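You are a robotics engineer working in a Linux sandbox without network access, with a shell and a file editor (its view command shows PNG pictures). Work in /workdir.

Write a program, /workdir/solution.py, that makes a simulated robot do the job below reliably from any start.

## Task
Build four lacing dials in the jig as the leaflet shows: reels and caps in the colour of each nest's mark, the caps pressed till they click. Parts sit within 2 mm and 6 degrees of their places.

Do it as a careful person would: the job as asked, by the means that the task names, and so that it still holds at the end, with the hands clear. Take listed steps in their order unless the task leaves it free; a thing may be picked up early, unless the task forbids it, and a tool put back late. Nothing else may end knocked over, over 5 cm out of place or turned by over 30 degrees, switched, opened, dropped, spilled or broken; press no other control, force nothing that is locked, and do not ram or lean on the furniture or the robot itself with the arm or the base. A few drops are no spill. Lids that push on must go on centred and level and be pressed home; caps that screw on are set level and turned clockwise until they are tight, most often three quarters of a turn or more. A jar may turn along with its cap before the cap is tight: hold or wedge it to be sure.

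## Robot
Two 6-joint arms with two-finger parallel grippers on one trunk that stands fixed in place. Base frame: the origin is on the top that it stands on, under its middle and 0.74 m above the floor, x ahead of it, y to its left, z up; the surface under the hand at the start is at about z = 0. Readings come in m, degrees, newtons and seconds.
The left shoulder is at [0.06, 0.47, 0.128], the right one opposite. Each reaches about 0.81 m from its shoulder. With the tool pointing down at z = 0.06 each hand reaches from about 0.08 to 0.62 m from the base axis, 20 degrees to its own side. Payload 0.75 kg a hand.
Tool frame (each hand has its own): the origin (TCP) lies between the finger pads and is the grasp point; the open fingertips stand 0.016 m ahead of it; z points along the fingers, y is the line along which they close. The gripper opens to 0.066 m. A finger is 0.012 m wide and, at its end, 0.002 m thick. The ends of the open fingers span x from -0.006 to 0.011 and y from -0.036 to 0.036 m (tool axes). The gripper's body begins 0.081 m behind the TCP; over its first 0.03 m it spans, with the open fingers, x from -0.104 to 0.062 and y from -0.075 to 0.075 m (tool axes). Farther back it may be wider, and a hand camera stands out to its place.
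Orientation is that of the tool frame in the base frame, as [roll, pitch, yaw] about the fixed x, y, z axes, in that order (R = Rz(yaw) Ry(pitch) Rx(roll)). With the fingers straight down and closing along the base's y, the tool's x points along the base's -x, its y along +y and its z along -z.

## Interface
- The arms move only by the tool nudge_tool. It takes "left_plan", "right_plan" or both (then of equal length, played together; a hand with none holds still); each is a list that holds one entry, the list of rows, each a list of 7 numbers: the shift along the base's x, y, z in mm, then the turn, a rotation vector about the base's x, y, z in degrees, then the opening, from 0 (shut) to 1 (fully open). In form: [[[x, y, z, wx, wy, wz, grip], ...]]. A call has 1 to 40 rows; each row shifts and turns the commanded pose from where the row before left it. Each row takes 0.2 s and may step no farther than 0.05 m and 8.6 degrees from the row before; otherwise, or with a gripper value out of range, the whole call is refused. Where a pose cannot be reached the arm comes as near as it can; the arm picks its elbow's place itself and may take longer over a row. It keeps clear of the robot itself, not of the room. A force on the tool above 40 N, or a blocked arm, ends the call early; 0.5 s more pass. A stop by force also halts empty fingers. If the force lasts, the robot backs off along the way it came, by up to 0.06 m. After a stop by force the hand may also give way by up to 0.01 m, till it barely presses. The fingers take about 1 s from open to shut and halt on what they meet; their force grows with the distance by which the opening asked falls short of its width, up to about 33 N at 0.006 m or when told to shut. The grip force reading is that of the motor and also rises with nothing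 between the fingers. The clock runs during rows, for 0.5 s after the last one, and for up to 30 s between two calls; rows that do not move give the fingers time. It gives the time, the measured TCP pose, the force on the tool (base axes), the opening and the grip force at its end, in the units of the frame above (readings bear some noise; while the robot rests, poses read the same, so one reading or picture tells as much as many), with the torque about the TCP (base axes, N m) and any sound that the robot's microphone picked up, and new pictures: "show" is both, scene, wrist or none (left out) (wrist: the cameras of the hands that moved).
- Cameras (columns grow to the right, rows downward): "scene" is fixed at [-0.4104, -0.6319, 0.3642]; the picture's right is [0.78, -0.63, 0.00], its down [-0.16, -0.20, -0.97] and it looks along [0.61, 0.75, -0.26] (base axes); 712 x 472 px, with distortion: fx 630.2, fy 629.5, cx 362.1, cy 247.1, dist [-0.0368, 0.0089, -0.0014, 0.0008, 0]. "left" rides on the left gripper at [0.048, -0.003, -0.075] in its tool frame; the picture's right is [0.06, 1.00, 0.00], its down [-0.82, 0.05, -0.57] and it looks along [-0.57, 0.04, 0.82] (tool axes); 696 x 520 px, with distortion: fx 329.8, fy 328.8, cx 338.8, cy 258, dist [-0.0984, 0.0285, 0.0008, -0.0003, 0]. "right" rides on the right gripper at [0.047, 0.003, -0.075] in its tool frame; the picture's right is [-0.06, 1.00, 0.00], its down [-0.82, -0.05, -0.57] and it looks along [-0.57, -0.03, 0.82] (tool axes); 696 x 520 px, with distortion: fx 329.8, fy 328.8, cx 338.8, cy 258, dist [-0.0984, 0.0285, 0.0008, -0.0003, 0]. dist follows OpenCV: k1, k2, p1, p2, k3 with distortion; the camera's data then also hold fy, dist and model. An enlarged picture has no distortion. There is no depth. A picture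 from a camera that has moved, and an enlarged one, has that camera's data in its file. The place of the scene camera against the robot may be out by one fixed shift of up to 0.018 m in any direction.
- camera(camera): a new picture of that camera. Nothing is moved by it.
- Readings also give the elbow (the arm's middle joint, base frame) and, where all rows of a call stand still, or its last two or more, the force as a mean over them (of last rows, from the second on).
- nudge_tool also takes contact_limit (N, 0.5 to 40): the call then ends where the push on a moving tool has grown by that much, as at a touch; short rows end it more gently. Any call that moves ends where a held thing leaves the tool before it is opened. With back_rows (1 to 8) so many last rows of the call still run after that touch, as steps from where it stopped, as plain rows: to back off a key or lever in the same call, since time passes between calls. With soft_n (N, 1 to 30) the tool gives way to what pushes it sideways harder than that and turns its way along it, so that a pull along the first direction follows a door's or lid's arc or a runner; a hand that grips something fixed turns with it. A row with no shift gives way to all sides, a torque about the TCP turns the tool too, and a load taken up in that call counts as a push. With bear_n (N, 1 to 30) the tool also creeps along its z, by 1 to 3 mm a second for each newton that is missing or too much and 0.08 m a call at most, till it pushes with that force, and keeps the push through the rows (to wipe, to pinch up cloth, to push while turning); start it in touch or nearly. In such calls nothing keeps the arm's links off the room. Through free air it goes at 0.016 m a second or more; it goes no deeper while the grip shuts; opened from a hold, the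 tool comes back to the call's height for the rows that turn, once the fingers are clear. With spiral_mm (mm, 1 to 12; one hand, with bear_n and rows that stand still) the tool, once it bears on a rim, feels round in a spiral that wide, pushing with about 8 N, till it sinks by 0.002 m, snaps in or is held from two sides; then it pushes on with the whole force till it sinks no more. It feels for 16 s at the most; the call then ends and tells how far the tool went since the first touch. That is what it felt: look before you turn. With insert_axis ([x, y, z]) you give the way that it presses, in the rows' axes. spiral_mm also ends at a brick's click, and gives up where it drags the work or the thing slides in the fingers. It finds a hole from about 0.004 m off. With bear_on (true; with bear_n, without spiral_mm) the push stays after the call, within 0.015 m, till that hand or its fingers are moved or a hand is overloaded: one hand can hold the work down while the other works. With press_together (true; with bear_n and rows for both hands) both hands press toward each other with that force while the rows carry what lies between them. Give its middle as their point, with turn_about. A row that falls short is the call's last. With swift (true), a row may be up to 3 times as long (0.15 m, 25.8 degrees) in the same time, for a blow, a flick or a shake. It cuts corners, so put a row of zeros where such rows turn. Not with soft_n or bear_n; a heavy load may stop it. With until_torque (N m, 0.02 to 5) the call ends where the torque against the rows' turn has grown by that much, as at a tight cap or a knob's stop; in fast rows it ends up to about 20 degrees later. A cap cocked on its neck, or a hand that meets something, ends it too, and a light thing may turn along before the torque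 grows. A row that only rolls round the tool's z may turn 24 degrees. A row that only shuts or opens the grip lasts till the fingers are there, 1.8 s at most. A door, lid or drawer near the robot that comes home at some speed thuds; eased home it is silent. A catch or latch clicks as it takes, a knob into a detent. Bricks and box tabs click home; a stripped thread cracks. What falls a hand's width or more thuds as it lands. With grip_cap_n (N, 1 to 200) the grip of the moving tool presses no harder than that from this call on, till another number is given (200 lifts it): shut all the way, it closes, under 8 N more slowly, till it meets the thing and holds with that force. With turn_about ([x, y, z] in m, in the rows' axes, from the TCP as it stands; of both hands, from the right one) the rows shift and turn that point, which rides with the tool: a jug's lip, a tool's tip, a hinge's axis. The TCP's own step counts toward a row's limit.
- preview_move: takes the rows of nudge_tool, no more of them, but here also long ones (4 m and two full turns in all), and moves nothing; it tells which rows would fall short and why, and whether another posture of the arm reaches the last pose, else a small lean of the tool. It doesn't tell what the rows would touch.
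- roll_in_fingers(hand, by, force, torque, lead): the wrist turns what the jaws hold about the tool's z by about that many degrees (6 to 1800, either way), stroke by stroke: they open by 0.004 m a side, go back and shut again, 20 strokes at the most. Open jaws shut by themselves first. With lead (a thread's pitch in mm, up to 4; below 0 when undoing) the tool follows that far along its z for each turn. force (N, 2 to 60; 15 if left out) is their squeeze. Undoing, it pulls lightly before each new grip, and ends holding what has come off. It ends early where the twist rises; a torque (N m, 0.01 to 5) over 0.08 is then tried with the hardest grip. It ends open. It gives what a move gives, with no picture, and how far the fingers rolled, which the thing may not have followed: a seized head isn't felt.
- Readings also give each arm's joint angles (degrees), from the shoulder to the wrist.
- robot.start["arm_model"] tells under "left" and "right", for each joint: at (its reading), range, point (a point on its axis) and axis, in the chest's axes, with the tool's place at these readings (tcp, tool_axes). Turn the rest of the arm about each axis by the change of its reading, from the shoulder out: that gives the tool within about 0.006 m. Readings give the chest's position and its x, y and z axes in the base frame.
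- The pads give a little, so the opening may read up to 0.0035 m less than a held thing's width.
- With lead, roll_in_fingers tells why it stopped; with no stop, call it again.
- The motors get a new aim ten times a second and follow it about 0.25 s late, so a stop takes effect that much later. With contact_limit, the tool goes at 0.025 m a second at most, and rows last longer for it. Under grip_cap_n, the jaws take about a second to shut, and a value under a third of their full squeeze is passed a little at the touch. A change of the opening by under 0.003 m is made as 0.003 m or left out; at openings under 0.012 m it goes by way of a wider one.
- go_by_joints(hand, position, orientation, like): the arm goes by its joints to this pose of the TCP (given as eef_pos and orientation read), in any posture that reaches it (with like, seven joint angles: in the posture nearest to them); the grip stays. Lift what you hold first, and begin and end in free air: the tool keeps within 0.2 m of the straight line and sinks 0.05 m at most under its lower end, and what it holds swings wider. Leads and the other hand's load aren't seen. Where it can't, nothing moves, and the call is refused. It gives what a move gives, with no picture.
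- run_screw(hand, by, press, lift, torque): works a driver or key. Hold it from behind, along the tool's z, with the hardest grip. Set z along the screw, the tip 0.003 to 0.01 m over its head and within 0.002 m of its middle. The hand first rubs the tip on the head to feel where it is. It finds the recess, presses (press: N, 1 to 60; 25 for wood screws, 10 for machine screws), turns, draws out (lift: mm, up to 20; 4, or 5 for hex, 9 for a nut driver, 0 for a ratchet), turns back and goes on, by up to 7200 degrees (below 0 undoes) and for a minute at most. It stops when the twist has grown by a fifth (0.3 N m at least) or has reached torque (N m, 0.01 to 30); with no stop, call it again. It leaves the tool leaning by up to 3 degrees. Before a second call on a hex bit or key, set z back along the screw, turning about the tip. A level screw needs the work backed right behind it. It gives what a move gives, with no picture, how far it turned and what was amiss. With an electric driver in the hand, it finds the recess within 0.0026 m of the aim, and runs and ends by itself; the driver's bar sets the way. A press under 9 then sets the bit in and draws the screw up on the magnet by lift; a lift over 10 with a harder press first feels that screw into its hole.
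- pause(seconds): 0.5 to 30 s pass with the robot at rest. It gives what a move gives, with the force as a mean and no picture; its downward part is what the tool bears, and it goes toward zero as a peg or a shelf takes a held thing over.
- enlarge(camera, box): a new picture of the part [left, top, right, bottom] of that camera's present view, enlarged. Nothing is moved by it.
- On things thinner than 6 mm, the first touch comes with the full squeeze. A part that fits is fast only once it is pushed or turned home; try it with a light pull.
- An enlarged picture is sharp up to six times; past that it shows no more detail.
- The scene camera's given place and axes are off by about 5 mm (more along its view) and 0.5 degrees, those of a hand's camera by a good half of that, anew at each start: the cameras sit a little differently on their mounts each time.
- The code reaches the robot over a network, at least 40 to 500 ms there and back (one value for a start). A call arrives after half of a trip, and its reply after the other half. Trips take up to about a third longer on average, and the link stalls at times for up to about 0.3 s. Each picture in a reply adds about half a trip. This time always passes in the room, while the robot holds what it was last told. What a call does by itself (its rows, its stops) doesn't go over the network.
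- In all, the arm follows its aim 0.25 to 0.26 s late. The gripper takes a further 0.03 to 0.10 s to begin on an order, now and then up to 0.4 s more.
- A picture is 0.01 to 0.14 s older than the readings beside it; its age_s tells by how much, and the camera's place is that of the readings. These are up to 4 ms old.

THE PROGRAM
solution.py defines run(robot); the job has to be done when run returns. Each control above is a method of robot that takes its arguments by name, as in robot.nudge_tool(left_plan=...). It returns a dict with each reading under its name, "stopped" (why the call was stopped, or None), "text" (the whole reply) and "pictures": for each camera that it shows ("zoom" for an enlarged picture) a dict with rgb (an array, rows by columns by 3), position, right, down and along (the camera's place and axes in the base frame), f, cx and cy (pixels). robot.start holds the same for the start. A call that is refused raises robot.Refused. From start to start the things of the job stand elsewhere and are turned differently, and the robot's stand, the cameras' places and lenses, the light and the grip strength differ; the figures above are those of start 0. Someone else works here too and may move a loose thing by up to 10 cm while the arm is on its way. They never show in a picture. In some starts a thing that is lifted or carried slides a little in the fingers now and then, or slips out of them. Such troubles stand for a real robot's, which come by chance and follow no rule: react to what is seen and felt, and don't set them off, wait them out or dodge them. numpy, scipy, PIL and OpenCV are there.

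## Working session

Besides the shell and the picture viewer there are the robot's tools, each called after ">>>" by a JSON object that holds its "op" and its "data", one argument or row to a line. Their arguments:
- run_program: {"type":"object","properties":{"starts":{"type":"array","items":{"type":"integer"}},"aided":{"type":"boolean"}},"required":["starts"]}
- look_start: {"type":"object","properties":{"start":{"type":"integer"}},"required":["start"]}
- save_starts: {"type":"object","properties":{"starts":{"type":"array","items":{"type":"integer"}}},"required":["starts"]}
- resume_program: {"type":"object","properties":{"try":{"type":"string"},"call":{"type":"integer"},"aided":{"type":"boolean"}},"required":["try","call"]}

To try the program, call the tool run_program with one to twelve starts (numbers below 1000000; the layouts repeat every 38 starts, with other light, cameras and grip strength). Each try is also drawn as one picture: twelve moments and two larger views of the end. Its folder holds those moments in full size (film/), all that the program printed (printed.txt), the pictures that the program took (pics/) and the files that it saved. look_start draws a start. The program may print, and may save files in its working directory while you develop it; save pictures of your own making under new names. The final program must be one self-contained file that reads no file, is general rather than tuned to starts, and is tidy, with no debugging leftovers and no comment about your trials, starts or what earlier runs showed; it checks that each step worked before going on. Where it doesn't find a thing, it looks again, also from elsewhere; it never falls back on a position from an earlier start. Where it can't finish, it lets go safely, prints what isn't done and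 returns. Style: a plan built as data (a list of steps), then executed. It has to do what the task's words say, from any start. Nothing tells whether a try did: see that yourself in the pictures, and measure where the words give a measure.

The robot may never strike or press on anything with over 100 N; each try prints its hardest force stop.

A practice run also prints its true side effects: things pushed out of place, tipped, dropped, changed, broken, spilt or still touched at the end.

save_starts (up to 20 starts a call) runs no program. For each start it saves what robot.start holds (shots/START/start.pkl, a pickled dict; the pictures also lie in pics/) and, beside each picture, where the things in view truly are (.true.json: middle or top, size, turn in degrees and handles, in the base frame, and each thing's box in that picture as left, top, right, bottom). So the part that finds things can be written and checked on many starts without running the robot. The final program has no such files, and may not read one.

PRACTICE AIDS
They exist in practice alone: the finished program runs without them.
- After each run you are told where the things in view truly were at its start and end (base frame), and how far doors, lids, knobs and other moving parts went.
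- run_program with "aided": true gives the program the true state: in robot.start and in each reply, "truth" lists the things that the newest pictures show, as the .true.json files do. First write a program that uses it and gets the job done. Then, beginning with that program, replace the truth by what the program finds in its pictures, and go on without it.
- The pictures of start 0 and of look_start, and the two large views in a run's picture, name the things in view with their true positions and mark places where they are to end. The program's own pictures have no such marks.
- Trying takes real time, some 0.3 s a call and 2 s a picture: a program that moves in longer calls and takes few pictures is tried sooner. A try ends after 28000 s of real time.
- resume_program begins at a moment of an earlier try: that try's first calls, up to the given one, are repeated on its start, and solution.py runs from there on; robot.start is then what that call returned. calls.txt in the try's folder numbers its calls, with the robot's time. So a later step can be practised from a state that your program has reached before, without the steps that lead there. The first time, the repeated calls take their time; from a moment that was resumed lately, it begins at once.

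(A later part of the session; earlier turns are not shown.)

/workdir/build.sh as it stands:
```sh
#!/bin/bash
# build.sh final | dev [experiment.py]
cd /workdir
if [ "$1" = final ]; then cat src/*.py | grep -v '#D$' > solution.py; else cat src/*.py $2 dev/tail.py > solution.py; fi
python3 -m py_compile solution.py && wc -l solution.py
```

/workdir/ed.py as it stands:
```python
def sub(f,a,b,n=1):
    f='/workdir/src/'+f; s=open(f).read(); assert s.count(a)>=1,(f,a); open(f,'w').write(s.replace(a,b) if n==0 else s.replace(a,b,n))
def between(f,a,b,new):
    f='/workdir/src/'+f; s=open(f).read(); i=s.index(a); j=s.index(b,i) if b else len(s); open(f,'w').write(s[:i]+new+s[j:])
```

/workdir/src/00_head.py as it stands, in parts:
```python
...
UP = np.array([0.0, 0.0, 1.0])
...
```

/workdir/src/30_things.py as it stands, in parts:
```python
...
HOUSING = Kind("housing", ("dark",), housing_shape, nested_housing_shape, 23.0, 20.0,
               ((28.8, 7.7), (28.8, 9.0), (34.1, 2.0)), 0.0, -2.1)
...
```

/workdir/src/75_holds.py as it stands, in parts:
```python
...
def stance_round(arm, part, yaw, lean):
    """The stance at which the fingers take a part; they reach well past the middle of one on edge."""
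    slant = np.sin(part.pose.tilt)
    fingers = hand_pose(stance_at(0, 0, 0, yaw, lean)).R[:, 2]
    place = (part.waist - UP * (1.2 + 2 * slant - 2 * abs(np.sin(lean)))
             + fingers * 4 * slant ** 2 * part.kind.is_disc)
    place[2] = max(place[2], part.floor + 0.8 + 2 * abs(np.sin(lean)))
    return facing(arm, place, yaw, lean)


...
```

```bash
cd /workdir && grep -h "GRIP" runs/044_*/trace.txt | awk '$5<125' | cut -c1-40 | tr '\n' ';'; echo; for r in 2; do grep "\* " runs/044_start$r/trace.txt | grep -v "  !\|BEFORE" | cut -c1-135 | sed -n 3,120p; done
```

```text
[308] * GRIP 3 109 -43 25.2;[455] * GRIP 4 31 0 27.4;[507] * GRIP 5 108 -43 0.0;[570] * GRIP 6 108 -43 0.0;[587] * GRIP 7 103 60 27.8;[673] * GRIP 8 104 61 0.0;[168] * GRIP 1 104 60 0.0;[195] * GRIP 2 108 -43 0.0;[239] * GRIP 2 108 -43 1.3;[266] * GRIP 3 107 -43 0.0;[303] * GRIP 4 108 -43 0.0;[462] * GRIP 6 107 -43 0.0;[520] * GRIP 7 105 0 27.7;
[94] * FLIPPED housing
[100] * identify housing 0.89 0.93 [ 227.05  269.46    8.50] 151 -0.5 [([231, 266, 9], -18.0, 152, [-0.01, 0.029])]
[100] * right housing 151 [-34 -43] [ 14  59]
[104] * identify housing 0.53 0.96 [ 212.31  278.38   10.90] 152 1.8 [([215, 277, 9], -28.0, 151, [-0.01, 0.029])]
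[104] * the housing lies otherwise than it seemed
[106] * right housing 152 [-49 -23] [ 14  59]
[110] * identify housing no 0.4 [ 212.00  278.60    9.62] [([199, 294, 9], -40.0, 152, [-0.01, 0.029])]
[110] * the housing does not show clearly
[116] * identify housing 0.5 0.87 [ 175.95  331.37   10.96] 152 1.9 [([180, 330, 9], -61.0, 152, [-0.01, 0.029])]
[116] * right housing 152 [-81 -43] [-105   59]
[120] * identify housing no 0.44 [ 176.09  331.77    9.62] [([176, 351, 9], -72.0, 152, [-0.01, 0.029])]
[120] * the housing does not show clearly
[126] * identify housing 0.84 0.9 [ 173.16  389.24    9.90] 151 0.9 [([178, 388, 9], -91.0, 152, [-0.01, 0.029])]
[126] * right housing 151 [-99 -43] [-105   59]
[129] * the left hand found no way
[131] * right housing 151 [-99 -43] [-105   59]
[135] * identify housing no 0.13 [ 173.33  389.43    9.30] 
[135] * the housing does not show clearly
[141] * identify housing 0.74 0.76 [ 202.50  443.45   10.47] 149 1.5 [([209, 442, 9], -122.0, 148, [-0.011, 0.03])]
[141] * right housing 149 [ 24 -33] [-29 -33]
[145] * identify housing 0.87 0.74 [ 206.71  446.59    8.21] 158 -1.0 [([209, 442, 9], -122.0, 148, [-0.011, 0.03])]
[145] * the housing lies otherwise than it seemed
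[147] * RESULT the housing lies otherwise than it seemed
[166] * FLIPPED housing
[172] * identify housing 0.94 0.97 [ 196.22  258.55    7.88] 151 -1.2 [([200, 255, 9], -32.0, 151, [-0.013, 0.032])]
[172] * right housing 158 [ 46 -43] [ 14  59]
[176] * identify housing 0.91 0.85 [ 201.96  440.90    9.00] 148 0.1 [([209, 442, 9], -122.0, 148, [-0.011, 0.03])]
[176] * the housing lies otherwise than it seemed
[178] * right housing 151 [ 17 -43] [ 14  59]
[182] * identify housing no 0.21 [ 196.17  258.40    8.70] 
[182] * the housing does not show clearly
[188] * identify housing 0.89 0.86 [ 170.33  241.81    6.79] 150 -2.2 [([173, 240, 9], 14.0, 148, [-0.014, 0.033])]
[188] * right housing 148 [ 42 -23] [-14 -23]
[191] * the left hand found no way
[193] * right housing 148 [-149   42] [-14  42]
[197] * identify housing 0.77 0.81 [ 202.97  441.01    9.45] 151 0.4 [([209, 442, 9], -122.0, 148, [-0.011, 0.03])]
[206] * GRIP 0 151 42 43.2
[218] * identify housing 0.91 0.96 [ 415.06  289.91    7.20] 150 -1.8 [([420, 286, 9], 13.0, 148, [-0.011, 0.03])]
[218] * right housing 150 [ 52 -43] [-105   59]
[222] * identify housing 0.87 0.89 [ 168.51  241.22    9.59] 148 0.7 [([173, 240, 9], 14.0, 148, [-0.014, 0.033])]
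[231] * GRIP 1 148 -43 42.1
[243] * identify housing 0.92 0.86 [ 173.56  140.08    7.68] 1 -2.2 [([175, 136, 10], 112.0, 0, [0.0, 0.02])]
[243] * right housing 150 [  0 -40] [-105   59]
[247] * identify housing 0.86 0.97 [ 416.37  288.60   11.00] 148 2.1 [([420, 286, 9], 13.0, 148, [-0.011, 0.03])]
[256] * GRIP 2 148 -40 44.5
[267] * identify housing 0.95 0.92 [ 242.46  238.20    7.71] 1 -2.2 [([246, 234, 10], 69.0, 0, [0.0, 0.02])]
[267] * RESULT None
[283] * FLIPPED housing
[289] * identify housing 0.74 0.47 [ 402.40  288.65   18.14] 102 0.0 [([408, 284, 15], 168.0, 104, [-0.004, 0.034])]
[290] * identify housing 0.73 0.0 [ 406.52  290.58    3.32] 108 -13.4 [([408, 284, 15], 168.0, 104, [-0.004, 0.034])]
[294] * identify housing 0.74 0.66 [ 402.93  286.98   15.21] 106 -0.1 [([408, 284, 15], 168.0, 104, [-0.004, 0.034])]
[294] * right housing 106 [-190  -43] [-14  50]
[299] * identify housing 0.71 0.68 [ 404.20  286.95   16.47] 109 1.8 [([408, 284, 15], 168.0, 104, [-0.004, 0.034])]
[308] * GRIP 3 109 -43 25.2
[310] * the left hand was stopped
[316] * identify housing 0.92 0.89 [ 213.94  250.75    9.70] 6 -1.5 [([218, 249, 12], -37.0, 6, [0.0, 0.023])]
[316] * RESULT None
[332] * FLIPPED housing
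[338] * identify housing 0.7 0.38 [ 392.92  280.43   14.85] 106 -5.0 [([399, 280, 15], 162.0, 104, [-0.004, 0.034])]
[339] * identify housing 0.72 0.48 [ 394.30  282.04    8.80] 106 -8.8 [([399, 280, 15], 162.0, 104, [-0.004, 0.034])]
[343] * identify housing 0.62 0.61 [ 393.60  282.29   15.35] 105 0.2 [([399, 280, 15], 162.0, 104, [-0.004, 0.034])]
[344] * identify housing 0.63 0.0 [401.72 287.74 -24.43] 85 -48.1 [([399, 280, 15], 162.0, 104, [-0.004, 0.034])]
[348] * identify housing 0.63 0.0 [400.06 272.54  -1.95] 86 -24.9 [([399, 280, 15], 162.0, 104, [-0.004, 0.034])]
[352] * identify housing no [] [ 324.25   40.25   10.61] 
[353] * identify housing no 0.14 [ 321.65  102.79    9.27] 
[354] * identify housing no [] [323.00 -23.58  13.23] 
[358] * identify housing 0.59 0.0 [ 325.14  106.85   13.58] 126 1.1 
[359] * identify housing 0.59 0.56 [ 324.66   35.65   28.88] 10 16.5 
[365] * identify housing 0.65 0.4 [ 325.48   35.25   23.29] 5 12.2 
[366] * identify housing 0.6 0.51 [325.05 -31.71  29.32] 1 19.2 
[367] * identify housing 0.46 0.0 [323.82 132.04  -2.62] 46 -25.7 
[371] * identify housing 0.56 0.56 [322.08 -96.52  27.18] 19 10.7 
[372] * identify housing 0.64 0.0 [325.07 -31.21   8.72] 179 -0.3 
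[373] * identify housing 0.55 0.46 [ 323.30   31.15   20.24] 162 10.9 
[373] * RESULT None
[379] * identify housing 0.9 0.88 [ 214.15  251.59   11.88] 6 0.6 [([218, 249, 12], -37.0, 6, [0.0, 0.023])]
[391] * FLIPPED housing
[397] * identify housing 0.7 0.37 [ 323.46  232.56   12.61] 106 -5.8 [([329, 230, 15], 162.0, 104, [-0.004, 0.034])]
[398] * identify housing 0.65 0.0 [ 411.13  283.75    1.58] 63 -22.4 [([399, 280, 15], 162.0, 104, [-0.004, 0.034])]
[399] * identify housing 0.73 0.49 [ 324.53  234.58   14.54] 110 -3.0 [([329, 230, 15], 162.0, 104, [-0.004, 0.034])]
[403] * identify housing 0.65 0.6 [ 324.28  232.59   15.29] 105 0.2 [([329, 230, 15], 162.0, 104, [-0.004, 0.034])]
[404] * identify housing 0.69 0.0 [128.89 398.56  -1.11] 140 -11.4 
[405] * identify housing 0.76 0.5 [ 386.60  274.54   28.50] 105 8.4 [([399, 280, 15], 162.0, 104, [-0.004, 0.034])]
[409] * identify housing 0.74 0.72 [ 395.41  284.44    9.35] 120 -3.9 [([399, 280, 15], 162.0, 104, [-0.004, 0.034])]
[409] * right housing 120 [-19  49] [ 44 -36]
[413] * identify housing 0.89 0.75 [ 396.82  282.77   12.90] 103 -2.5 [([399, 280, 15], 162.0, 104, [-0.004, 0.034])]
[413] * the housing lies otherwise than it seemed
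[415] * right housing 103 [-17   0] [ 44 -44]
[419] * identify housing 0.72 0.68 [ 394.59  283.38   15.21] 102 -0.1 [([399, 280, 15], 162.0, 104, [-0.004, 0.034])]
[424] * the fingers met something at the housing
[426] * right housing 102 [-17  23] [ 44 -36]
[430] * identify housing no 0.18 [ 394.58  283.39   15.25] [([401, 279, 47], 154.0, 131, [0.027, 0.068])]
[430] * the housing does not show clearly
[436] * identify housing 0.67 0.0 [327.42 311.95  -7.25] 147 -16.2 [([334, 301, 19], -52.0, 30, [-0.004, 0.041])]
[437] * identify housing 0.7 0.0 [332.57 313.24 -24.04] 137 -34.7 [([334, 301, 19], -52.0, 30, [-0.004, 0.041])]
[441] * identify housing 0.92 0.86 [ 328.27  305.41   14.82] 30 -3.7 [([334, 301, 19], -52.0, 30, [-0.004, 0.041])]
[441] * right housing 30 [-8  0] [-15  30]
[445] * identify housing 0.83 0.84 [ 330.10  304.51   18.30] 31 -0.7 [([334, 301, 19], -52.0, 30, [-0.004, 0.041])]
[455] * GRIP 4 31 0 27.4
[466] * identify housing 0.94 0.79 [ 427.44  295.99    7.36] 1 -2.5 [([432, 292, 10], -55.0, 0, [0.0, 0.02])]
[466] * RESULT None
[482] * FLIPPED housing
[488] * identify housing 0.71 0.62 [ 385.27  214.55   18.81] 110 1.3 [([389, 211, 15], -18.0, 104, [-0.004, 0.034])]
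[489] * identify housing 0.58 0.0 [328.23 239.33 -11.46] 92 -34.1 [([329, 230, 15], 162.0, 104, [-0.004, 0.034])]
[493] * identify housing 0.78 0.79 [ 325.27  232.27   15.10] 105 -0.1 [([329, 230, 15], 162.0, 104, [-0.004, 0.034])]
[493] * right housing 105 [-196  -43] [-15  50]
[498] * identify housing 0.71 0.65 [ 326.61  232.32   17.64] 108 2.8 [([329, 230, 15], 162.0, 104, [-0.004, 0.034])]
[507] * GRIP 5 108 -43 0.0
[508] * the fingers missed the housing
[510] * right housing 108 [-17  54] [ 74 -36]
[515] * identify housing 0.77 0.5 [ 335.69  226.71   18.57] 135 7.4 [([345, 218, 15], -153.0, 104, [-0.004, 0.034])]
[515] * the housing does not show clearly
[521] * identify housing 0.74 0.8 [ 390.38  213.95    6.94] 146 -2.3 [([389, 211, 15], -18.0, 104, [-0.004, 0.034])]
[521] * right housing 146 [-203  -40] [-30  59]
[525] * identify housing 0.68 0.4 [ 390.52  207.17   25.11] 82 1.0 [([389, 211, 15], -18.0, 104, [-0.004, 0.034])]
[525] * the housing does not show clearly
[531] * identify housing 0.72 0.6 [ 384.80  213.25   18.60] 102 0.4 [([389, 211, 15], -18.0, 104, [-0.004, 0.034])]
[532] * identify housing 0.63 0.0 [351.12 217.92  -6.79] 91 -28.8 [([345, 218, 15], -153.0, 104, [-0.004, 0.034])]
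```

```bash
cd /workdir && cat src/55_hunt.py
```

```text
# ---------------------------------------------------------------------------- finding a fallen part

PATCH, PATCH_PIXEL, TILE = 144, 0.6, 28.0       # a patch's pixels, the mm of one, and the mm between patches
BINS = 8                                        # directions of edges that are told apart


@cache
def templates(kind, colour):
    """How a part looks in any attitude and at a few sizes: for each, its axes in the camera's
    frame and its size, then the offsets in a patch of some of its edge points and of its body."""
    shape, eye = kind.shape(colour), np.array([0, 0, -150.0])
    body = np.vstack([rim(max((inner + outer) / 2, 0.8 * outer), (low + high) / 2, colour, stretch,
                          count=int(outer)).points for inner, outer, low, high, stretch in shape.solids])
    spins = np.arange(0, np.pi, 30 * DEG) if kind is HOUSING else [0]
    found = []
    for tilt in np.radians([t for t in range(0, 181, 15) if t != 90 or not kind.is_disc]):
        bearings = np.linspace(0, 2 * np.pi, max(1, round(24 * np.sin(tilt))), endpoint=False)
        for bearing, spin in product(bearings, spins):
            axes = turn(UP * bearing) @ turn((0, np.pi - tilt, 0)) @ turn(UP * spin)
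            pose = Pose(axes, -axes[:, 2] * kind.height / 2)
            edges = shape.edges(pose.inverse()(eye)).moved(pose)
            edges = edges[np.linspace(0, len(edges.points) - 1, 56).astype(int)]
            bins = np.rint(np.arctan2(edges.along[:, 0], -edges.along[:, 1]) / np.pi * BINS) % BINS
            for size in (0.94, 1.0, 1.06):
                offsets = [np.rint(p[:, :2] / (1 - p[:, 2:] / eye[2]) * size / PATCH_PIXEL) @ (1, PATCH)
                           for p in (edges.points, pose(body))]
                found.append((axes, size, np.int32(offsets[0] + bins * PATCH ** 2), np.int32(offsets[1])))
    return [np.array(column) for column in zip(*found)]


def patch_toward(view, point):
    """A camera turned straight at a point, and where the view shows each pixel of its patch."""
    ray = point - view.pose.t
    distance = np.linalg.norm(ray)
    right = np.cross(view.pose.R[:, 1], ray)
    right /= np.linalg.norm(right)
    camera = Pose(np.c_[right, np.cross(ray / distance, right), ray / distance], view.pose.t)
    x, y = np.meshgrid(*[(np.arange(PATCH) - PATCH / 2) * PATCH_PIXEL] * 2)
    return camera, distance, view.project(camera(np.stack([x, y, 0 * x + distance], -1)))


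def edge_maps(patch):
    """For each direction, how clearly an edge runs near each pixel of a patch (0 to 1)."""
    logs = np.log(cv2.GaussianBlur(patch, (0, 0), 0.6) + 25)
    slopes = np.stack([cv2.Sobel(logs, cv2.CV_32F, *way) / 8 for way in ((1, 0), (0, 1))], -1)
    steepest = np.argmax(np.linalg.norm(slopes, axis=-1), axis=-1)
    slope = np.take_along_axis(slopes, steepest[..., None, None], axis=2)[:, :, 0]
    strength = np.clip(np.linalg.norm(slope, axis=-1) / 0.04 - 0.25, 0, 1)
    angle = np.arctan2(slope[..., 1], slope[..., 0])
    maps = [cv2.dilate(strength * np.cos(angle - k * np.pi / BINS) ** 10, np.ones((3, 3))) for k in range(BINS)]
    return np.float32([cv2.GaussianBlur(m, (3, 3), 0) for m in maps])


def guesses_near(view, layers, kind, colour, point, count):
    """The best (score, pose) of a part in any attitude about a point.

    `layers` holds four masks: the part's colour, that colour where nothing known explains it,
    the edges of known things, and the ground on which a part may lie."""
    axes, sizes, edge_offsets, body_offsets = templates(kind, colour)
    camera, distance, pixels = patch_toward(view, point)
    shown = view.shows(pixels)
    coloured, fresh, explained, ground = np.moveaxis(view.sample(layers, pixels), -1, 0) * shown
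    steps = np.arange(-24, 25, 2) + PATCH // 2
    middles = (steps[:, None] * PATCH + steps).ravel()
    around = np.int32(rim((kind.radius + 4) / PATCH_PIXEL, 0, colour).points[:, :2]) @ (1, PATCH)
    lies_free = (ground - 0.65 * shown).ravel()[middles[:, None] + around].mean(axis=1) > 0
    filled = cv2.blur(fresh, (int(1.6 * kind.radius / PATCH_PIXEL),) * 2).ravel()[middles] > 0.1
    middles = middles[lies_free & filled]
    if not len(middles):
        return []
    blur = 0.3 * view.focal[0] * PATCH_PIXEL / distance
    maps = edge_maps(view.sample(cv2.GaussianBlur(view.smooth, (0, 0), blur), pixels))
    maps = np.where(shown, np.minimum(maps, 1 - 0.6 * explained), np.float32(0.35))

    def mean_over(image, offsets):
        return sum(image.ravel()[column[:, None] + middles] for column in offsets.T) / offsets.shape[1]

    scores = (mean_over(maps, edge_offsets) * np.minimum(mean_over(coloured, body_offsets) / 0.65, 1) ** 2
              * np.minimum(mean_over(fresh, body_offsets) / 0.4, 1))
    scores *= 0.85 + 0.15 * (axes[:, :, 2] @ camera.R[2])[:, None] ** 2       # things mostly lie flat
    guesses = []
    for best in np.argsort(-scores.max(axis=1))[:400]:
        row, column = divmod(middles[np.argmax(scores[best])], PATCH)
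        middle = np.r_[(np.array([column, row]) - PATCH / 2) * PATCH_PIXEL, distance] / sizes[best]
        pose = camera @ Pose(axes[best], middle - axes[best][:, 2] * kind.height / 2)
        if all(pose.R[:, 2] @ other.R[:, 2] < np.cos(25 * DEG) for _, other in guesses):
            guesses.append((scores[best].max(), pose))
        if len(guesses) == count:
            break
    return guesses


def turned_over(part):
    flip = Pose(turn((np.pi, 0, 0)), UP * part.kind.height)
    return replace(part, pose=part.pose @ flip)


def shows_its_top(view, part):
    """Whether the face of a ring or cap that is turned to the camera is its top: the ring's is
    plain where its foot is stepped, and the cap's bears a pale badge."""
    height = part.kind.height * (part.pose.inverse()(view.pose.t)[2] > 0)
    radii = np.linspace(8.7, 12.7, 17) if part.kind is RING else np.linspace(1, 7, 7)
    pixels = view.project(part.pose(np.stack([rim(radius, height, "pale").points for radius in radii], 1)))
    colours = view.sample(cv2.GaussianBlur(view.smooth, (0, 0), 1.5), pixels)[view.shows(pixels).all(axis=1)]
    if not len(colours):
        return True
    if part.kind is CAP:
        trace('  badge', np.median(colours.min(axis=2) / (colours.max(axis=2) + 1)))  #D
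        return np.median(colours.min(axis=2) / (colours.max(axis=2) + 1)) > 0.62
    light = np.log(colours.mean(axis=2) + 4)
    trace('  plain', np.percentile(np.abs(light[:, 3:] - light[:, :-3]).max(axis=1), (25, 50, 75)) * 100)  #D
    return np.median(np.abs(light[:, 3:] - light[:, :-3]).max(axis=1)) < 0.04


def fit_fallen(view, parts, floor):
    """Fit a part to an enlarged picture from these guesses; the part and its share of edges found."""
    view = view.for_edges_of(parts[0].kind)

    def refined(part):
        pose = view.pose.inverse() @ part.pose
        for search in (2.5, 1.2, 1.2):
            fit = fit_shape([view], part.shape, pose, spread_of(part.kind, 6, 6, 10, 15), search)
            pose = fit.pose
        return replace(part, pose=view.pose @ pose), fit

    def merit(pair):
        part, fit = pair
        edge_on = part.kind.is_disc and abs(fit.pose.inverse().t[2]) < 0.15 * np.linalg.norm(fit.pose.t)
        if edge_on or part.lowest < floor - 9 or fit.matched < 25:
            return 0.0
        return fit.share ** 2 * np.sqrt(fit.matched) * (0.9 + 0.1 * part.pose.R[2, 2] ** 2)

    level = replace(parts[0], pose=Pose.flat(*parts[0].middle - UP * parts[0].kind.height / 2, parts[0].pose.yaw))
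    part, fit = max(map(refined, [*parts, level, turned_over(level)]), key=merit)
    if part.kind.is_disc and shows_its_top(view, part) != (part.pose.inverse()(view.pose.t)[2] > 0):
        part, fit = refined(turned_over(part))
    return part, fit.share * (merit((part, fit)) > 0)


def spread_of(kind, sideways, upward, tilt, yaw):
    return [sideways, sideways, upward, tilt * DEG, tilt * DEG, yaw * DEG if kind is HOUSING else 1e-4]
```

```bash
cd /workdir && PYTHONPATH=. python3 - <<'EOF'
from ed import *
sub('75_holds.py','''    place = (part.waist - UP * (1.2 + 2 * slant - 2 * abs(np.sin(lean)))
             + fingers * 4 * slant ** 2 * part.kind.is_disc)
''','''    beyond = fingers * 4 if part.kind.is_disc else UP * -6 if part.kind is HOUSING else 0
    place = part.waist - UP * (1.2 + 2 * slant - 2 * abs(np.sin(lean))) + beyond * slant ** 2
''')
EOF
./build.sh dev dev/x14.py
```

```text
2309 solution.py
```

>>> {"op": "run_program", "data": {
  "starts": [9,2,5],
  "aided": true
}}

```text
start 9: the program ran to its end; ended at 973 s after 525 calls; force stops 0; side effects: none; picture: runs/045_start9/film.png
truly, at the start (base frame, m): dial housing middle [0.232, 0.01, 0.01], turned 6.0 degrees; blue lace reel middle [0.252, 0.215, 0.008], turned 90.0 degrees; ratchet ring middle [0.452, -0.063, 0.004], turned -107.0 degrees; dial housing middle [0.397, 0.2, 0.01], turned 79.0 degrees; blue lace reel middle [0.322, 0.108, 0.008], turned -140.0 degrees; ratchet ring middle [0.382, -0.155, 0.004], turned -7.0 degrees; dial housing middle [0.326, 0.333, 0.01], turned -147.0 degrees; red lace reel middle [0.24, 0.095, 0.008], turned 63.0 degrees; ratchet ring middle [0.385, -0.449, 0.004], turned -70.0 degrees; dial housing middle [0.208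, 0.156, 0.01], turned -141.0 degrees; red lace reel middle [0.403, 0.064, 0.008], turned 100.0 degrees; ratchet ring middle [0.247, -0.383, 0.004], turned -140.0 degrees; blue dial cap middle [0.433, -0.308, 0.006], turned -145.0 degrees; blue dial cap middle [0.557, -0.391, 0.006], turned -13.0 degrees; red dial cap middle [0.197, -0.065, 0.006], turned 69.0 degrees; red dial cap middle [0.259, -0.182, 0.006], turned 84.0 degrees
truly, at the end (base frame, m): dial housing middle [0.164, 0.153, 0.01], turned -171.0 degrees; blue lace reel middle [0.252, 0.215, 0.008], turned 90.0 degrees; ratchet ring middle [0.452, -0.063, 0.004], turned -107.0 degrees; dial housing middle [0.397, 0.2, 0.01], turned 79.0 degrees; blue lace reel middle [0.322, 0.108, 0.008], turned -140.0 degrees; ratchet ring middle [0.382, -0.155, 0.004], turned -7.0 degrees; dial housing middle [0.229, 0.291, 0.009], turned 84.0 degrees; red lace reel middle [0.24, 0.095, 0.008], turned 63.0 degrees; ratchet ring middle [0.385, -0.449, 0.004], turned -70.0 degrees; dial housing middle [0.443, 0.295, 0.01], turned -8.0 degrees; red lace reel middle [0.403, 0.064, 0.008], turned 100.0 degrees; ratchet ring middle [0.247, -0.383, 0.004], turned -140.0 degrees; blue dial cap middle [0.433, -0.308, 0.006], turned -145.0 degrees; blue dial cap middle [0.557, -0.391, 0.006], turned -13.0 degrees; red dial cap middle [0.197, -0.065, 0.006], turned 69.0 degrees; red dial cap middle [0.259, -0.182, 0.006], turned 84.0 degrees

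start 2: the program ran to its end; ended at 997 s after 524 calls; force stops 0; side effects: none; picture: runs/045_start2/film.png
truly, at the start (base frame, m): dial housing middle [0.234, 0.465, 0.01], turned -5.0 degrees; blue lace reel middle [0.315, 0.303, 0.008], turned -76.0 degrees; ratchet ring middle [0.29, -0.444, 0.004], turned 51.0 degrees; dial housing middle [0.466, 0.212, 0.01], turned 8.0 degrees; blue lace reel middle [0.405, 0.386, 0.008], turned -98.0 degrees; ratchet ring middle [0.246, 0.082, 0.004], turned 3.0 degrees; dial housing middle [0.354, 0.174, 0.01], turned 71.0 degrees; red lace reel middle [0.147, 0.236, 0.008], turned -94.0 degrees; ratchet ring middle [0.169, -0.379, 0.004], turned 80.0 degrees; dial housing middle [0.521, 0.308, 0.01], turned -70.0 degrees; ratchet ring middle [0.401, -0.225, 0.004], turned -120.0 degrees; blue dial cap middle [0.215, -0.299, 0.006], turned -108.0 degrees; blue dial cap middle [0.253, -0.072, 0.006], turned 118.0 degrees; red dial cap middle [0.317, -0.335, 0.006], turned 40.0 degrees; red dial cap middle [0.307, -0.215, 0.006], turned -101.0 degrees; leaflet middle [0.575, -0.05, 0.133], turned -86.0 degrees
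truly, at the end (base frame, m): dial housing middle [0.173, 0.145, 0.01], turned 89.0 degrees; blue lace reel middle [0.315, 0.302, 0.008], turned -75.0 degrees; ratchet ring middle [0.29, -0.444, 0.004], turned 51.0 degrees; dial housing middle [0.342, 0.226, 0.015], turned -13.0 degrees; blue lace reel middle [0.405, 0.386, 0.008], turned -98.0 degrees; ratchet ring middle [0.246, 0.082, 0.004], turned 3.0 degrees; dial housing middle [0.404, 0.272, 0.015], turned 176.0 degrees; red lace reel middle [0.147, 0.236, 0.008], turned -94.0 degrees; ratchet ring middle [0.169, -0.379, 0.004], turned 80.0 degrees; dial housing middle [0.415, 0.199, 0.01], turned -5.0 degrees; red lace reel middle [0.168, 0.036, 0.008], turned 63.0 degrees; ratchet ring middle [0.401, -0.225, 0.004], turned -120.0 degrees; blue dial cap middle [0.215, -0.299, 0.006], turned -108.0 degrees; blue dial cap middle [0.253, -0.072, 0.006], turned 118.0 degrees; red dial cap middle [0.317, -0.335, 0.006], turned 40.0 degrees; red dial cap middle [0.307, -0.215, 0.006], turned -101.0 degrees

start 5: the program ran to its end; ended at 894 s after 502 calls; force stops 0; side effects: none; picture: runs/045_start5/film.png
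truly, at the start (base frame, m): dial housing middle [0.183, -0.083, 0.01], turned 140.0 degrees; blue lace reel middle [0.272, 0.115, 0.008], turned -13.0 degrees; ratchet ring middle [0.119, -0.217, 0.004], turned 172.0 degrees; dial housing middle [0.337, 0.322, 0.01], turned -167.0 degrees; blue lace reel middle [0.27, -0.034, 0.008], turned -97.0 degrees; ratchet ring middle [0.456, -0.591, 0.004], turned 65.0 degrees; dial housing middle [0.128, 0.211, 0.01], turned 52.0 degrees; red lace reel middle [0.248, 0.059, 0.008], turned 70.0 degrees; ratchet ring middle [0.187, -0.419, 0.004], turned 39.0 degrees; dial housing middle [0.146, 0.33, 0.01], turned 58.0 degrees; red lace reel middle [0.36, 0.198, 0.008], turned 54.0 degrees; ratchet ring middle [0.207, -0.162, 0.004], turned 106.0 degrees; blue dial cap middle [0.29, -0.373, 0.006], turned -147.0 degrees; blue dial cap middle [0.406, -0.386, 0.006], turned -68.0 degrees; red dial cap middle [0.385, -0.14, 0.006], turned -140.0 degrees; red dial cap middle [0.395, -0.469, 0.006], turned -70.0 degrees
truly, at the end (base frame, m): dial housing middle [0.354, 0.292, 0.01], turned -167.0 degrees; blue lace reel middle [0.272, 0.115, 0.008], turned -13.0 degrees; ratchet ring middle [0.119, -0.217, 0.004], turned 172.0 degrees; dial housing middle [0.419, 0.111, 0.015], turned 18.0 degrees; blue lace reel middle [0.27, -0.034, 0.008], turned -97.0 degrees; ratchet ring middle [0.456, -0.591, 0.004], turned 65.0 degrees; dial housing middle [0.189, 0.204, 0.01], turned -179.0 degrees; red lace reel middle [0.248, 0.059, 0.008], turned 70.0 degrees; ratchet ring middle [0.187, -0.419, 0.004], turned 39.0 degrees; dial housing middle [0.473, 0.27, 0.01], turned -9.0 degrees; red lace reel middle [0.365, 0.199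, 0.008], turned 55.0 degrees; ratchet ring middle [0.207, -0.162, 0.004], turned 106.0 degrees; blue dial cap middle [0.29, -0.373, 0.006], turned -147.0 degrees; blue dial cap middle [0.406, -0.386, 0.006], turned -68.0 degrees; red dial cap middle [0.385, -0.14, 0.006], turned -140.0 degrees; red dial cap middle [0.395, -0.469, 0.006], turned -70.0 degrees
```

```bash
cd /workdir && grep -h "GRIP" runs/045_*/trace.txt | cut -c1-40 | tr '\n' ';'; echo; grep -h "\* the\|RESULT\|no route" runs/045_*/trace.txt | sed 's/^\[[0-9]*\] \* //' | sort | uniq -c; grep -h "identify housing" runs/04[345]_*/trace.txt | grep "104, \[" | awk '{print ($5=="no"?"no":($6>0.63?"ok":"low"))}' | sort | uniq -c; grep -n "def fit_shape" -A48 src/20_fit.py
```

```text
[136] * GRIP 0 152 23 42.1;[364] * GRIP 1 109 -43 27.1;[412] * GRIP 2 108 -43 27.8;[458] * GRIP 3 149 -33 44.2;[505] * GRIP 4 108 -43 27.8;[113] * GRIP 0 148 -40 40.9;[161] * GRIP 1 152 -33 33.6;[220] * GRIP 2 106 -12 0.0;[323] * GRIP 3 152 -43 0.0;[350] * GRIP 4 147 42 32.5;[380] * GRIP 5 149 -43 35.3;[436] * GRIP 6 147 -43 40.6;[483] * GRIP 7 148 -33 44.0;[118] * GRIP 0 153 -23 0.0;[145] * GRIP 1 149 33 34.6;[212] * GRIP 2 150 -43 43.4;[259] * GRIP 3 149 -43 35.0;[317] * GRIP 4 108 -43 27.8;[374] * GRIP 5 109 -43 27.8;[431] * GRIP 6 108 -43 27.7;
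     19 RESULT None
      1 RESULT the housing does not show clearly
      1 RESULT the housing lies otherwise than it seemed
      3 the fingers missed the housing
     18 the housing does not show clearly
      1 the housing is not where it was
      8 the housing lies otherwise than it seemed
      3 the left hand was stopped
     91 low
      1 no
     73 ok
122:def fit_shape(views, shape, guess, spread, search):
123-    """Fit a shape's pose in the camera's frame to the edges in pictures taken from one place.
124-
125-    `spread` is the guess's standard error along and about the shape's axes, `search` how far (mm)
126-    its edges may lie from the guess."""
127-    pose, prior = guess, np.diag(1 / np.asarray(spread, float))
128-    for stage, reach_mm in enumerate((search, min(search, 1.2), 0.8, 0.5, 0.35, 0.35)):
129-        edges = shape.edges(pose.inverse().t)
130-        depth = np.median(pose(edges.points)[:, 2])
131-        reaches = [int(max(reach_mm * v.focal[0] / depth, 6 - stage, 3) + 0.5) for v in views]
132-        if stage == 0:
133-            if search > 1.2:
134-                shift = best_shift(views[0], edges, pose, reaches[0])
135-                pose = pose.shifted(np.r_[shift * depth / views[0].focal, 0])
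136-            continue
137-        found = [edge_matches(v, edges, pose, reach) for v, reach in zip(views, reaches)]
138-        for _ in range(3):
139-            misses = np.concatenate([f(pose) for f, _, _ in found])
140-            slopes = np.stack([np.concatenate([f(pose.nudged(step)) for f, _, _ in found]) - misses
141-                               for step in np.eye(6) * 1e-4], axis=1) / 1e-4
142-            scale = max(1.0, 4.0 - stage)
143-            weights = np.concatenate([w for _, w, _ in found]) / (1 + (misses / (1.5 * scale)) ** 2) ** 2
144-            weight = slopes.T @ (slopes * weights[:, None]) / 4
145-            pull = slopes.T @ (misses * weights) / 4 + prior @ prior @ guess.step_to(pose)
146-            pose = pose.nudged(-np.linalg.solve(weight + prior @ prior, pull))
147-    matched = int(np.sum(np.abs(misses) < 2.0))
148-    return Fit(pose, weight, matched, matched / max(1, sum(n for _, _, n in found)))
149-
150-
151-def edge_matches(view, edges, pose, reach):
152-    """Match edge points to the picture: their misses (in standard errors) as a function of the
153-    pose, their weights, and how many points were in view."""
154-    pixels, normal, slope, shown = edge_profiles(view, edges, pose, reach)
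155-    middle, before, after = slope[:, 1:-1], slope[:, :-2], slope[:, 2:]
156-    peaks = (middle >= before) & (middle > after) & (before != 0) & (after != 0)
157-    nearness = 1 - 0.5 * (np.arange(-reach, reach + 1) / reach) ** 2
158-    rows, best = np.arange(len(pixels)), np.argmax(middle * peaks * nearness, axis=1)
159-    top, left, right = middle[rows, best], before[rows, best], after[rows, best]
160-    keep = shown & peaks[rows, best] & (top > 0.03)
161-    offset = best - reach + 0.5 * (right - left) / np.maximum(2 * top - left - right, 1e-6)
162-    targets, normal = (pixels + normal * offset[:, None])[keep], normal[keep]
163-    points = edges.points[keep]
164-    error = 0.3 + 0.065 * view.focal[0] / np.maximum(pose(points)[:, 2], 30)
165-
166-    def misses(at):
167-        return np.sum((view.pixels(at(points)) - targets) * normal, axis=1) / error
168-
169-    return misses, np.minimum(top[keep] / 0.12, 1), int(shown.sum())
170-
```

```bash
cd /workdir && cat dev/show.py; grep "identify housing" runs/045_start2/trace.txt | grep "104, \[" | awk '$5!="no" && $6<=0.63' | cut -c1-120 | head -20; sed -n 1,121p src/20_fit.py
```

```text
# show.py [raw] RUN:i RUN:i ... : overlays of the notes at these calls
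from lib import *
K={k.name:k for k in KINDS}; ims=[]; cache_={}
raw='raw' in sys.argv
for a in [a for a in sys.argv[1:] if a!='raw']:
    run,i=a.split(':'); i=int(i); L,N=cache_.setdefault(run,None) or cache_.__setitem__(run,load(run)) or cache_[run]
    c,p=next(iter(L[i][2]['pictures'].items()))
    ns=[n for n in N if n[0]==i and 'kind' in n[2] and 'pose' in n[2]]
    if not ns or raw: im=gam(p['rgb']).copy()
    else:
        _,t,d=ns[0]
        v=View(p,d['cam'],[d['mount'].inverse()(o) for o in finger_outlines(d['opening'])])
        sh=(K[d['kind']].nested if t=='seated' else K[d['kind']].shape)(d['colour'])
        if c=='zoom': im=draw(v,sh,d['pose'])
        else:
            im=draw(v,sh,d['pose'],4); u=np.int32(v.pixels(d['pose'](UP*4))*4); x0=int(np.clip(u[0]-340,0,im.shape[1]-680)); y0=int(np.clip(u[1]-250,0,im.shape[0]-500)); im=im[y0:y0+500,x0:x0+680].copy()
    cv2.putText(im,a[4:],(5,25),0,.7,(0,255,255),2); ims.append(im)
n=2 if len(ims)<=4 else 3 if len(ims)<=9 else 4
cv2.imwrite('../v/a.png',tile(ims,n,*{2:(640,478),3:(560,418),4:(420,314)}[n]))
[241] * identify housing 0.72 0.37 [ 395.55  275.77   15.70] 108 -2.8 [([402, 270, 15], 170.0, 104, [-0.004, 0.034])]
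[242] * identify housing 0.7 0.0 [400.04 275.00  -2.35] 109 -20.5 [([402, 270, 15], 170.0, 104, [-0.004, 0.034])]
[246] * identify housing 0.68 0.36 [ 408.23  272.88    7.36] 174 -1.9 [([402, 270, 15], 170.0, 104, [-0.004, 0.034])]
[247] * identify housing 0.68 0.0 [402.77 273.96  -2.54] 82 -26.1 [([402, 270, 15], 170.0, 104, [-0.004, 0.034])]
[251] * identify housing 0.73 0.0 [396.74 269.57  -7.57] 103 -26.9 [([402, 270, 15], 170.0, 104, [-0.004, 0.034])]
[491] * identify housing 0.88 0.62 [ 341.94  230.63    8.46] 179 -0.6 [([342, 226, 15], -13.0, 104, [-0.004, 0.034])]

# ---------------------------------------------------------------------------- edge models

CHANNELS = {"red": (1, -1, 0), "blue": (-1, 0, 1), "pale": (0.33, 0.33, 0.33),
            "dark": (-0.33, -0.33, -0.33), "grey": (1, -2, 1)}


@dataclass
class Edges:
    """Points on edges, the way across each edge, and the colour mix that falls that way."""
    points: np.ndarray
    along: np.ndarray
    across: np.ndarray
    mix: np.ndarray

    def __getitem__(self, keep):
        return Edges(self.points[keep], self.along[keep], self.across[keep], self.mix[keep])

    def moved(self, pose):
        return Edges(pose(self.points), self.along @ pose.R.T, self.across @ pose.R.T, self.mix)


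def joined(many):
    return Edges(*(np.vstack([getattr(e, name) for e in many])
                   for name in ("points", "along", "across", "mix")))


def rim(radius, z, channel, stretch=0.0, sign=1, count=48):
    """A circle, drawn out along x by `stretch` each way; `channel` falls outward if sign > 0."""
    angles = (np.arange(count) + 0.5) * 2 * np.pi / count
    out = np.c_[np.cos(angles), np.sin(angles), np.zeros(count)]
    points = out * radius + np.outer(np.sign(out[:, 0]), (stretch, 0, 0))
    if stretch:
        sides = np.array([(x, y, 0) for x in np.linspace(-0.8, 0.8, 6) for y in (-1, 1)])
        points = np.vstack([points, sides * (stretch, radius, 0)])
        out = np.vstack([out, sides * (0, 1, 0)])
    mix = np.tile(CHANNELS[channel], (len(out), 1))
    return Edges(points + UP * z, np.cross(UP, out), out * sign, mix)


def segment(start, end, across, channel, count):
    start, end = np.array(start, float), np.array(end, float)
    along = (end - start) / np.linalg.norm(end - start)
    points = np.linspace(start, end, count)
    return Edges(points, *(np.tile(v, (count, 1)) for v in (along, across, CHANNELS[channel])))


SIGHT_STEPS = 0.4 * 1.14 ** np.arange(36)


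def meets(solids, points, eye, way):
    """Whether a solid lies on each point's line of sight, toward the eye (way 1) or beyond (-1)."""
    rays = (eye - points) / np.linalg.norm(eye - points, axis=1, keepdims=True)
    x, y, z = (points[:, None] + way * SIGHT_STEPS[:, None] * rays[:, None]).T
    hit = np.zeros(len(points), bool)
    for inner, outer, low, high, stretch in solids:
        radius = np.hypot(np.maximum(np.abs(x) - stretch, 0), y)
        hit |= np.any((radius < outer) & (radius >= inner) & (z > low) & (z < high), axis=0)
    return hit


@dataclass
class Shape:
    """Tubes (inner, outer, low, high, stretch) that hide things, and the edges worth tracking.

    `outline` edges count only where nothing of the shape lies behind them, `under` edges only
    when it is seen from below."""
    solids: list
    outline: Edges = None
    inner: Edges = None
    under: Edges = None

    def edges(self, eye):
        seen = []
        if self.outline is not None:
            points = self.outline.points + 0.12 * self.outline.across
            hidden = meets(self.solids, points, eye, 1) | meets(self.solids, points, eye, -1)
            seen.append(self.outline[~hidden])
        for edges in (self.inner, self.under if eye[2] < 0 else None):
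            if edges is not None:
                seen.append(edges[~meets(self.solids, edges.points, eye, 1)])
        return joined(seen)


def edge_profiles(view, edges, to_camera, reach):
    """For each edge point: its pixel, its normal, and how steeply its colour falls along it."""
    points = to_camera(edges.points)
    pixels = view.pixels(points)
    tangent = view.pixels(points + 0.1 * edges.along @ to_camera.R.T) - pixels
    tangent /= np.linalg.norm(tangent, axis=1, keepdims=True) + 1e-9
    normal = tangent[:, ::-1] * (1, -1)
    outward = view.pixels(points + 0.1 * edges.across @ to_camera.R.T) - pixels
    normal *= np.sign(np.sum(normal * outward, axis=1, keepdims=True))
    line = pixels[:, None] + np.arange(-reach - 2, reach + 3)[:, None] * normal[:, None]
    colours = sum(view.sample(view.smooth, line + side * tangent[:, None], cv2.INTER_CUBIC)
                  for side in (-1.5, 0, 1.5)) / 3
    values = np.einsum("nsc,nc->ns", colours, edges.mix)
    slope = (values[:, :-2] - values[:, 2:]) / (colours[:, 1:-1].mean(axis=2) + 25)
    slope = np.abs(slope) if view.either_way else slope
    shown = view.shows(line)
    return pixels, normal, slope * (shown[:, :-2] & shown[:, 2:]), shown[:, reach + 2]


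def best_shift(view, edges, to_camera, reach):
    """The shift in the picture (pixels) that lays the most edge points on edges."""
    _, normal, slope, _ = edge_profiles(view, edges, to_camera, reach)
    votes = cv2.GaussianBlur(np.float32(np.clip(slope, 0, 0.15)), (5, 1), 0)
    steps = np.arange(-reach, reach + 1, max(1, reach // 20))
    shifts = np.array([(u, v) for u in steps for v in steps if u * u + v * v <= reach * reach])
    at = np.rint(shifts @ normal.T).astype(int) + reach + 1
    return shifts[np.argmax(votes[np.arange(len(normal)), at].sum(axis=1))]


@dataclass
class Fit:
    pose: Pose              # of the shape, in the camera's frame
    weight: np.ndarray      # information matrix of steps in the shape's own axes
    matched: int            # edge points that found their edge
    share: float            # their share of the points in view
```

```bash
cd /workdir/dev && A=$(for r in 045_start2 044_start2 045_start5 044_start9; do grep "identify housing" ../runs/$r/trace.txt | grep "104, \[" | awk -v r=$r '$5!="no" && $6<=0.63 {gsub(/[\[\]]/,"",$1); print r":"$1}' | awk 'NR%3==1' | head -3; done); echo $A; python3 show.py $A
```

```text
045_start2:241 045_start2:247 044_start2:289 044_start2:339 044_start2:348 045_start5:200 045_start5:261 044_start9:101 044_start9:247 044_start9:283
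```

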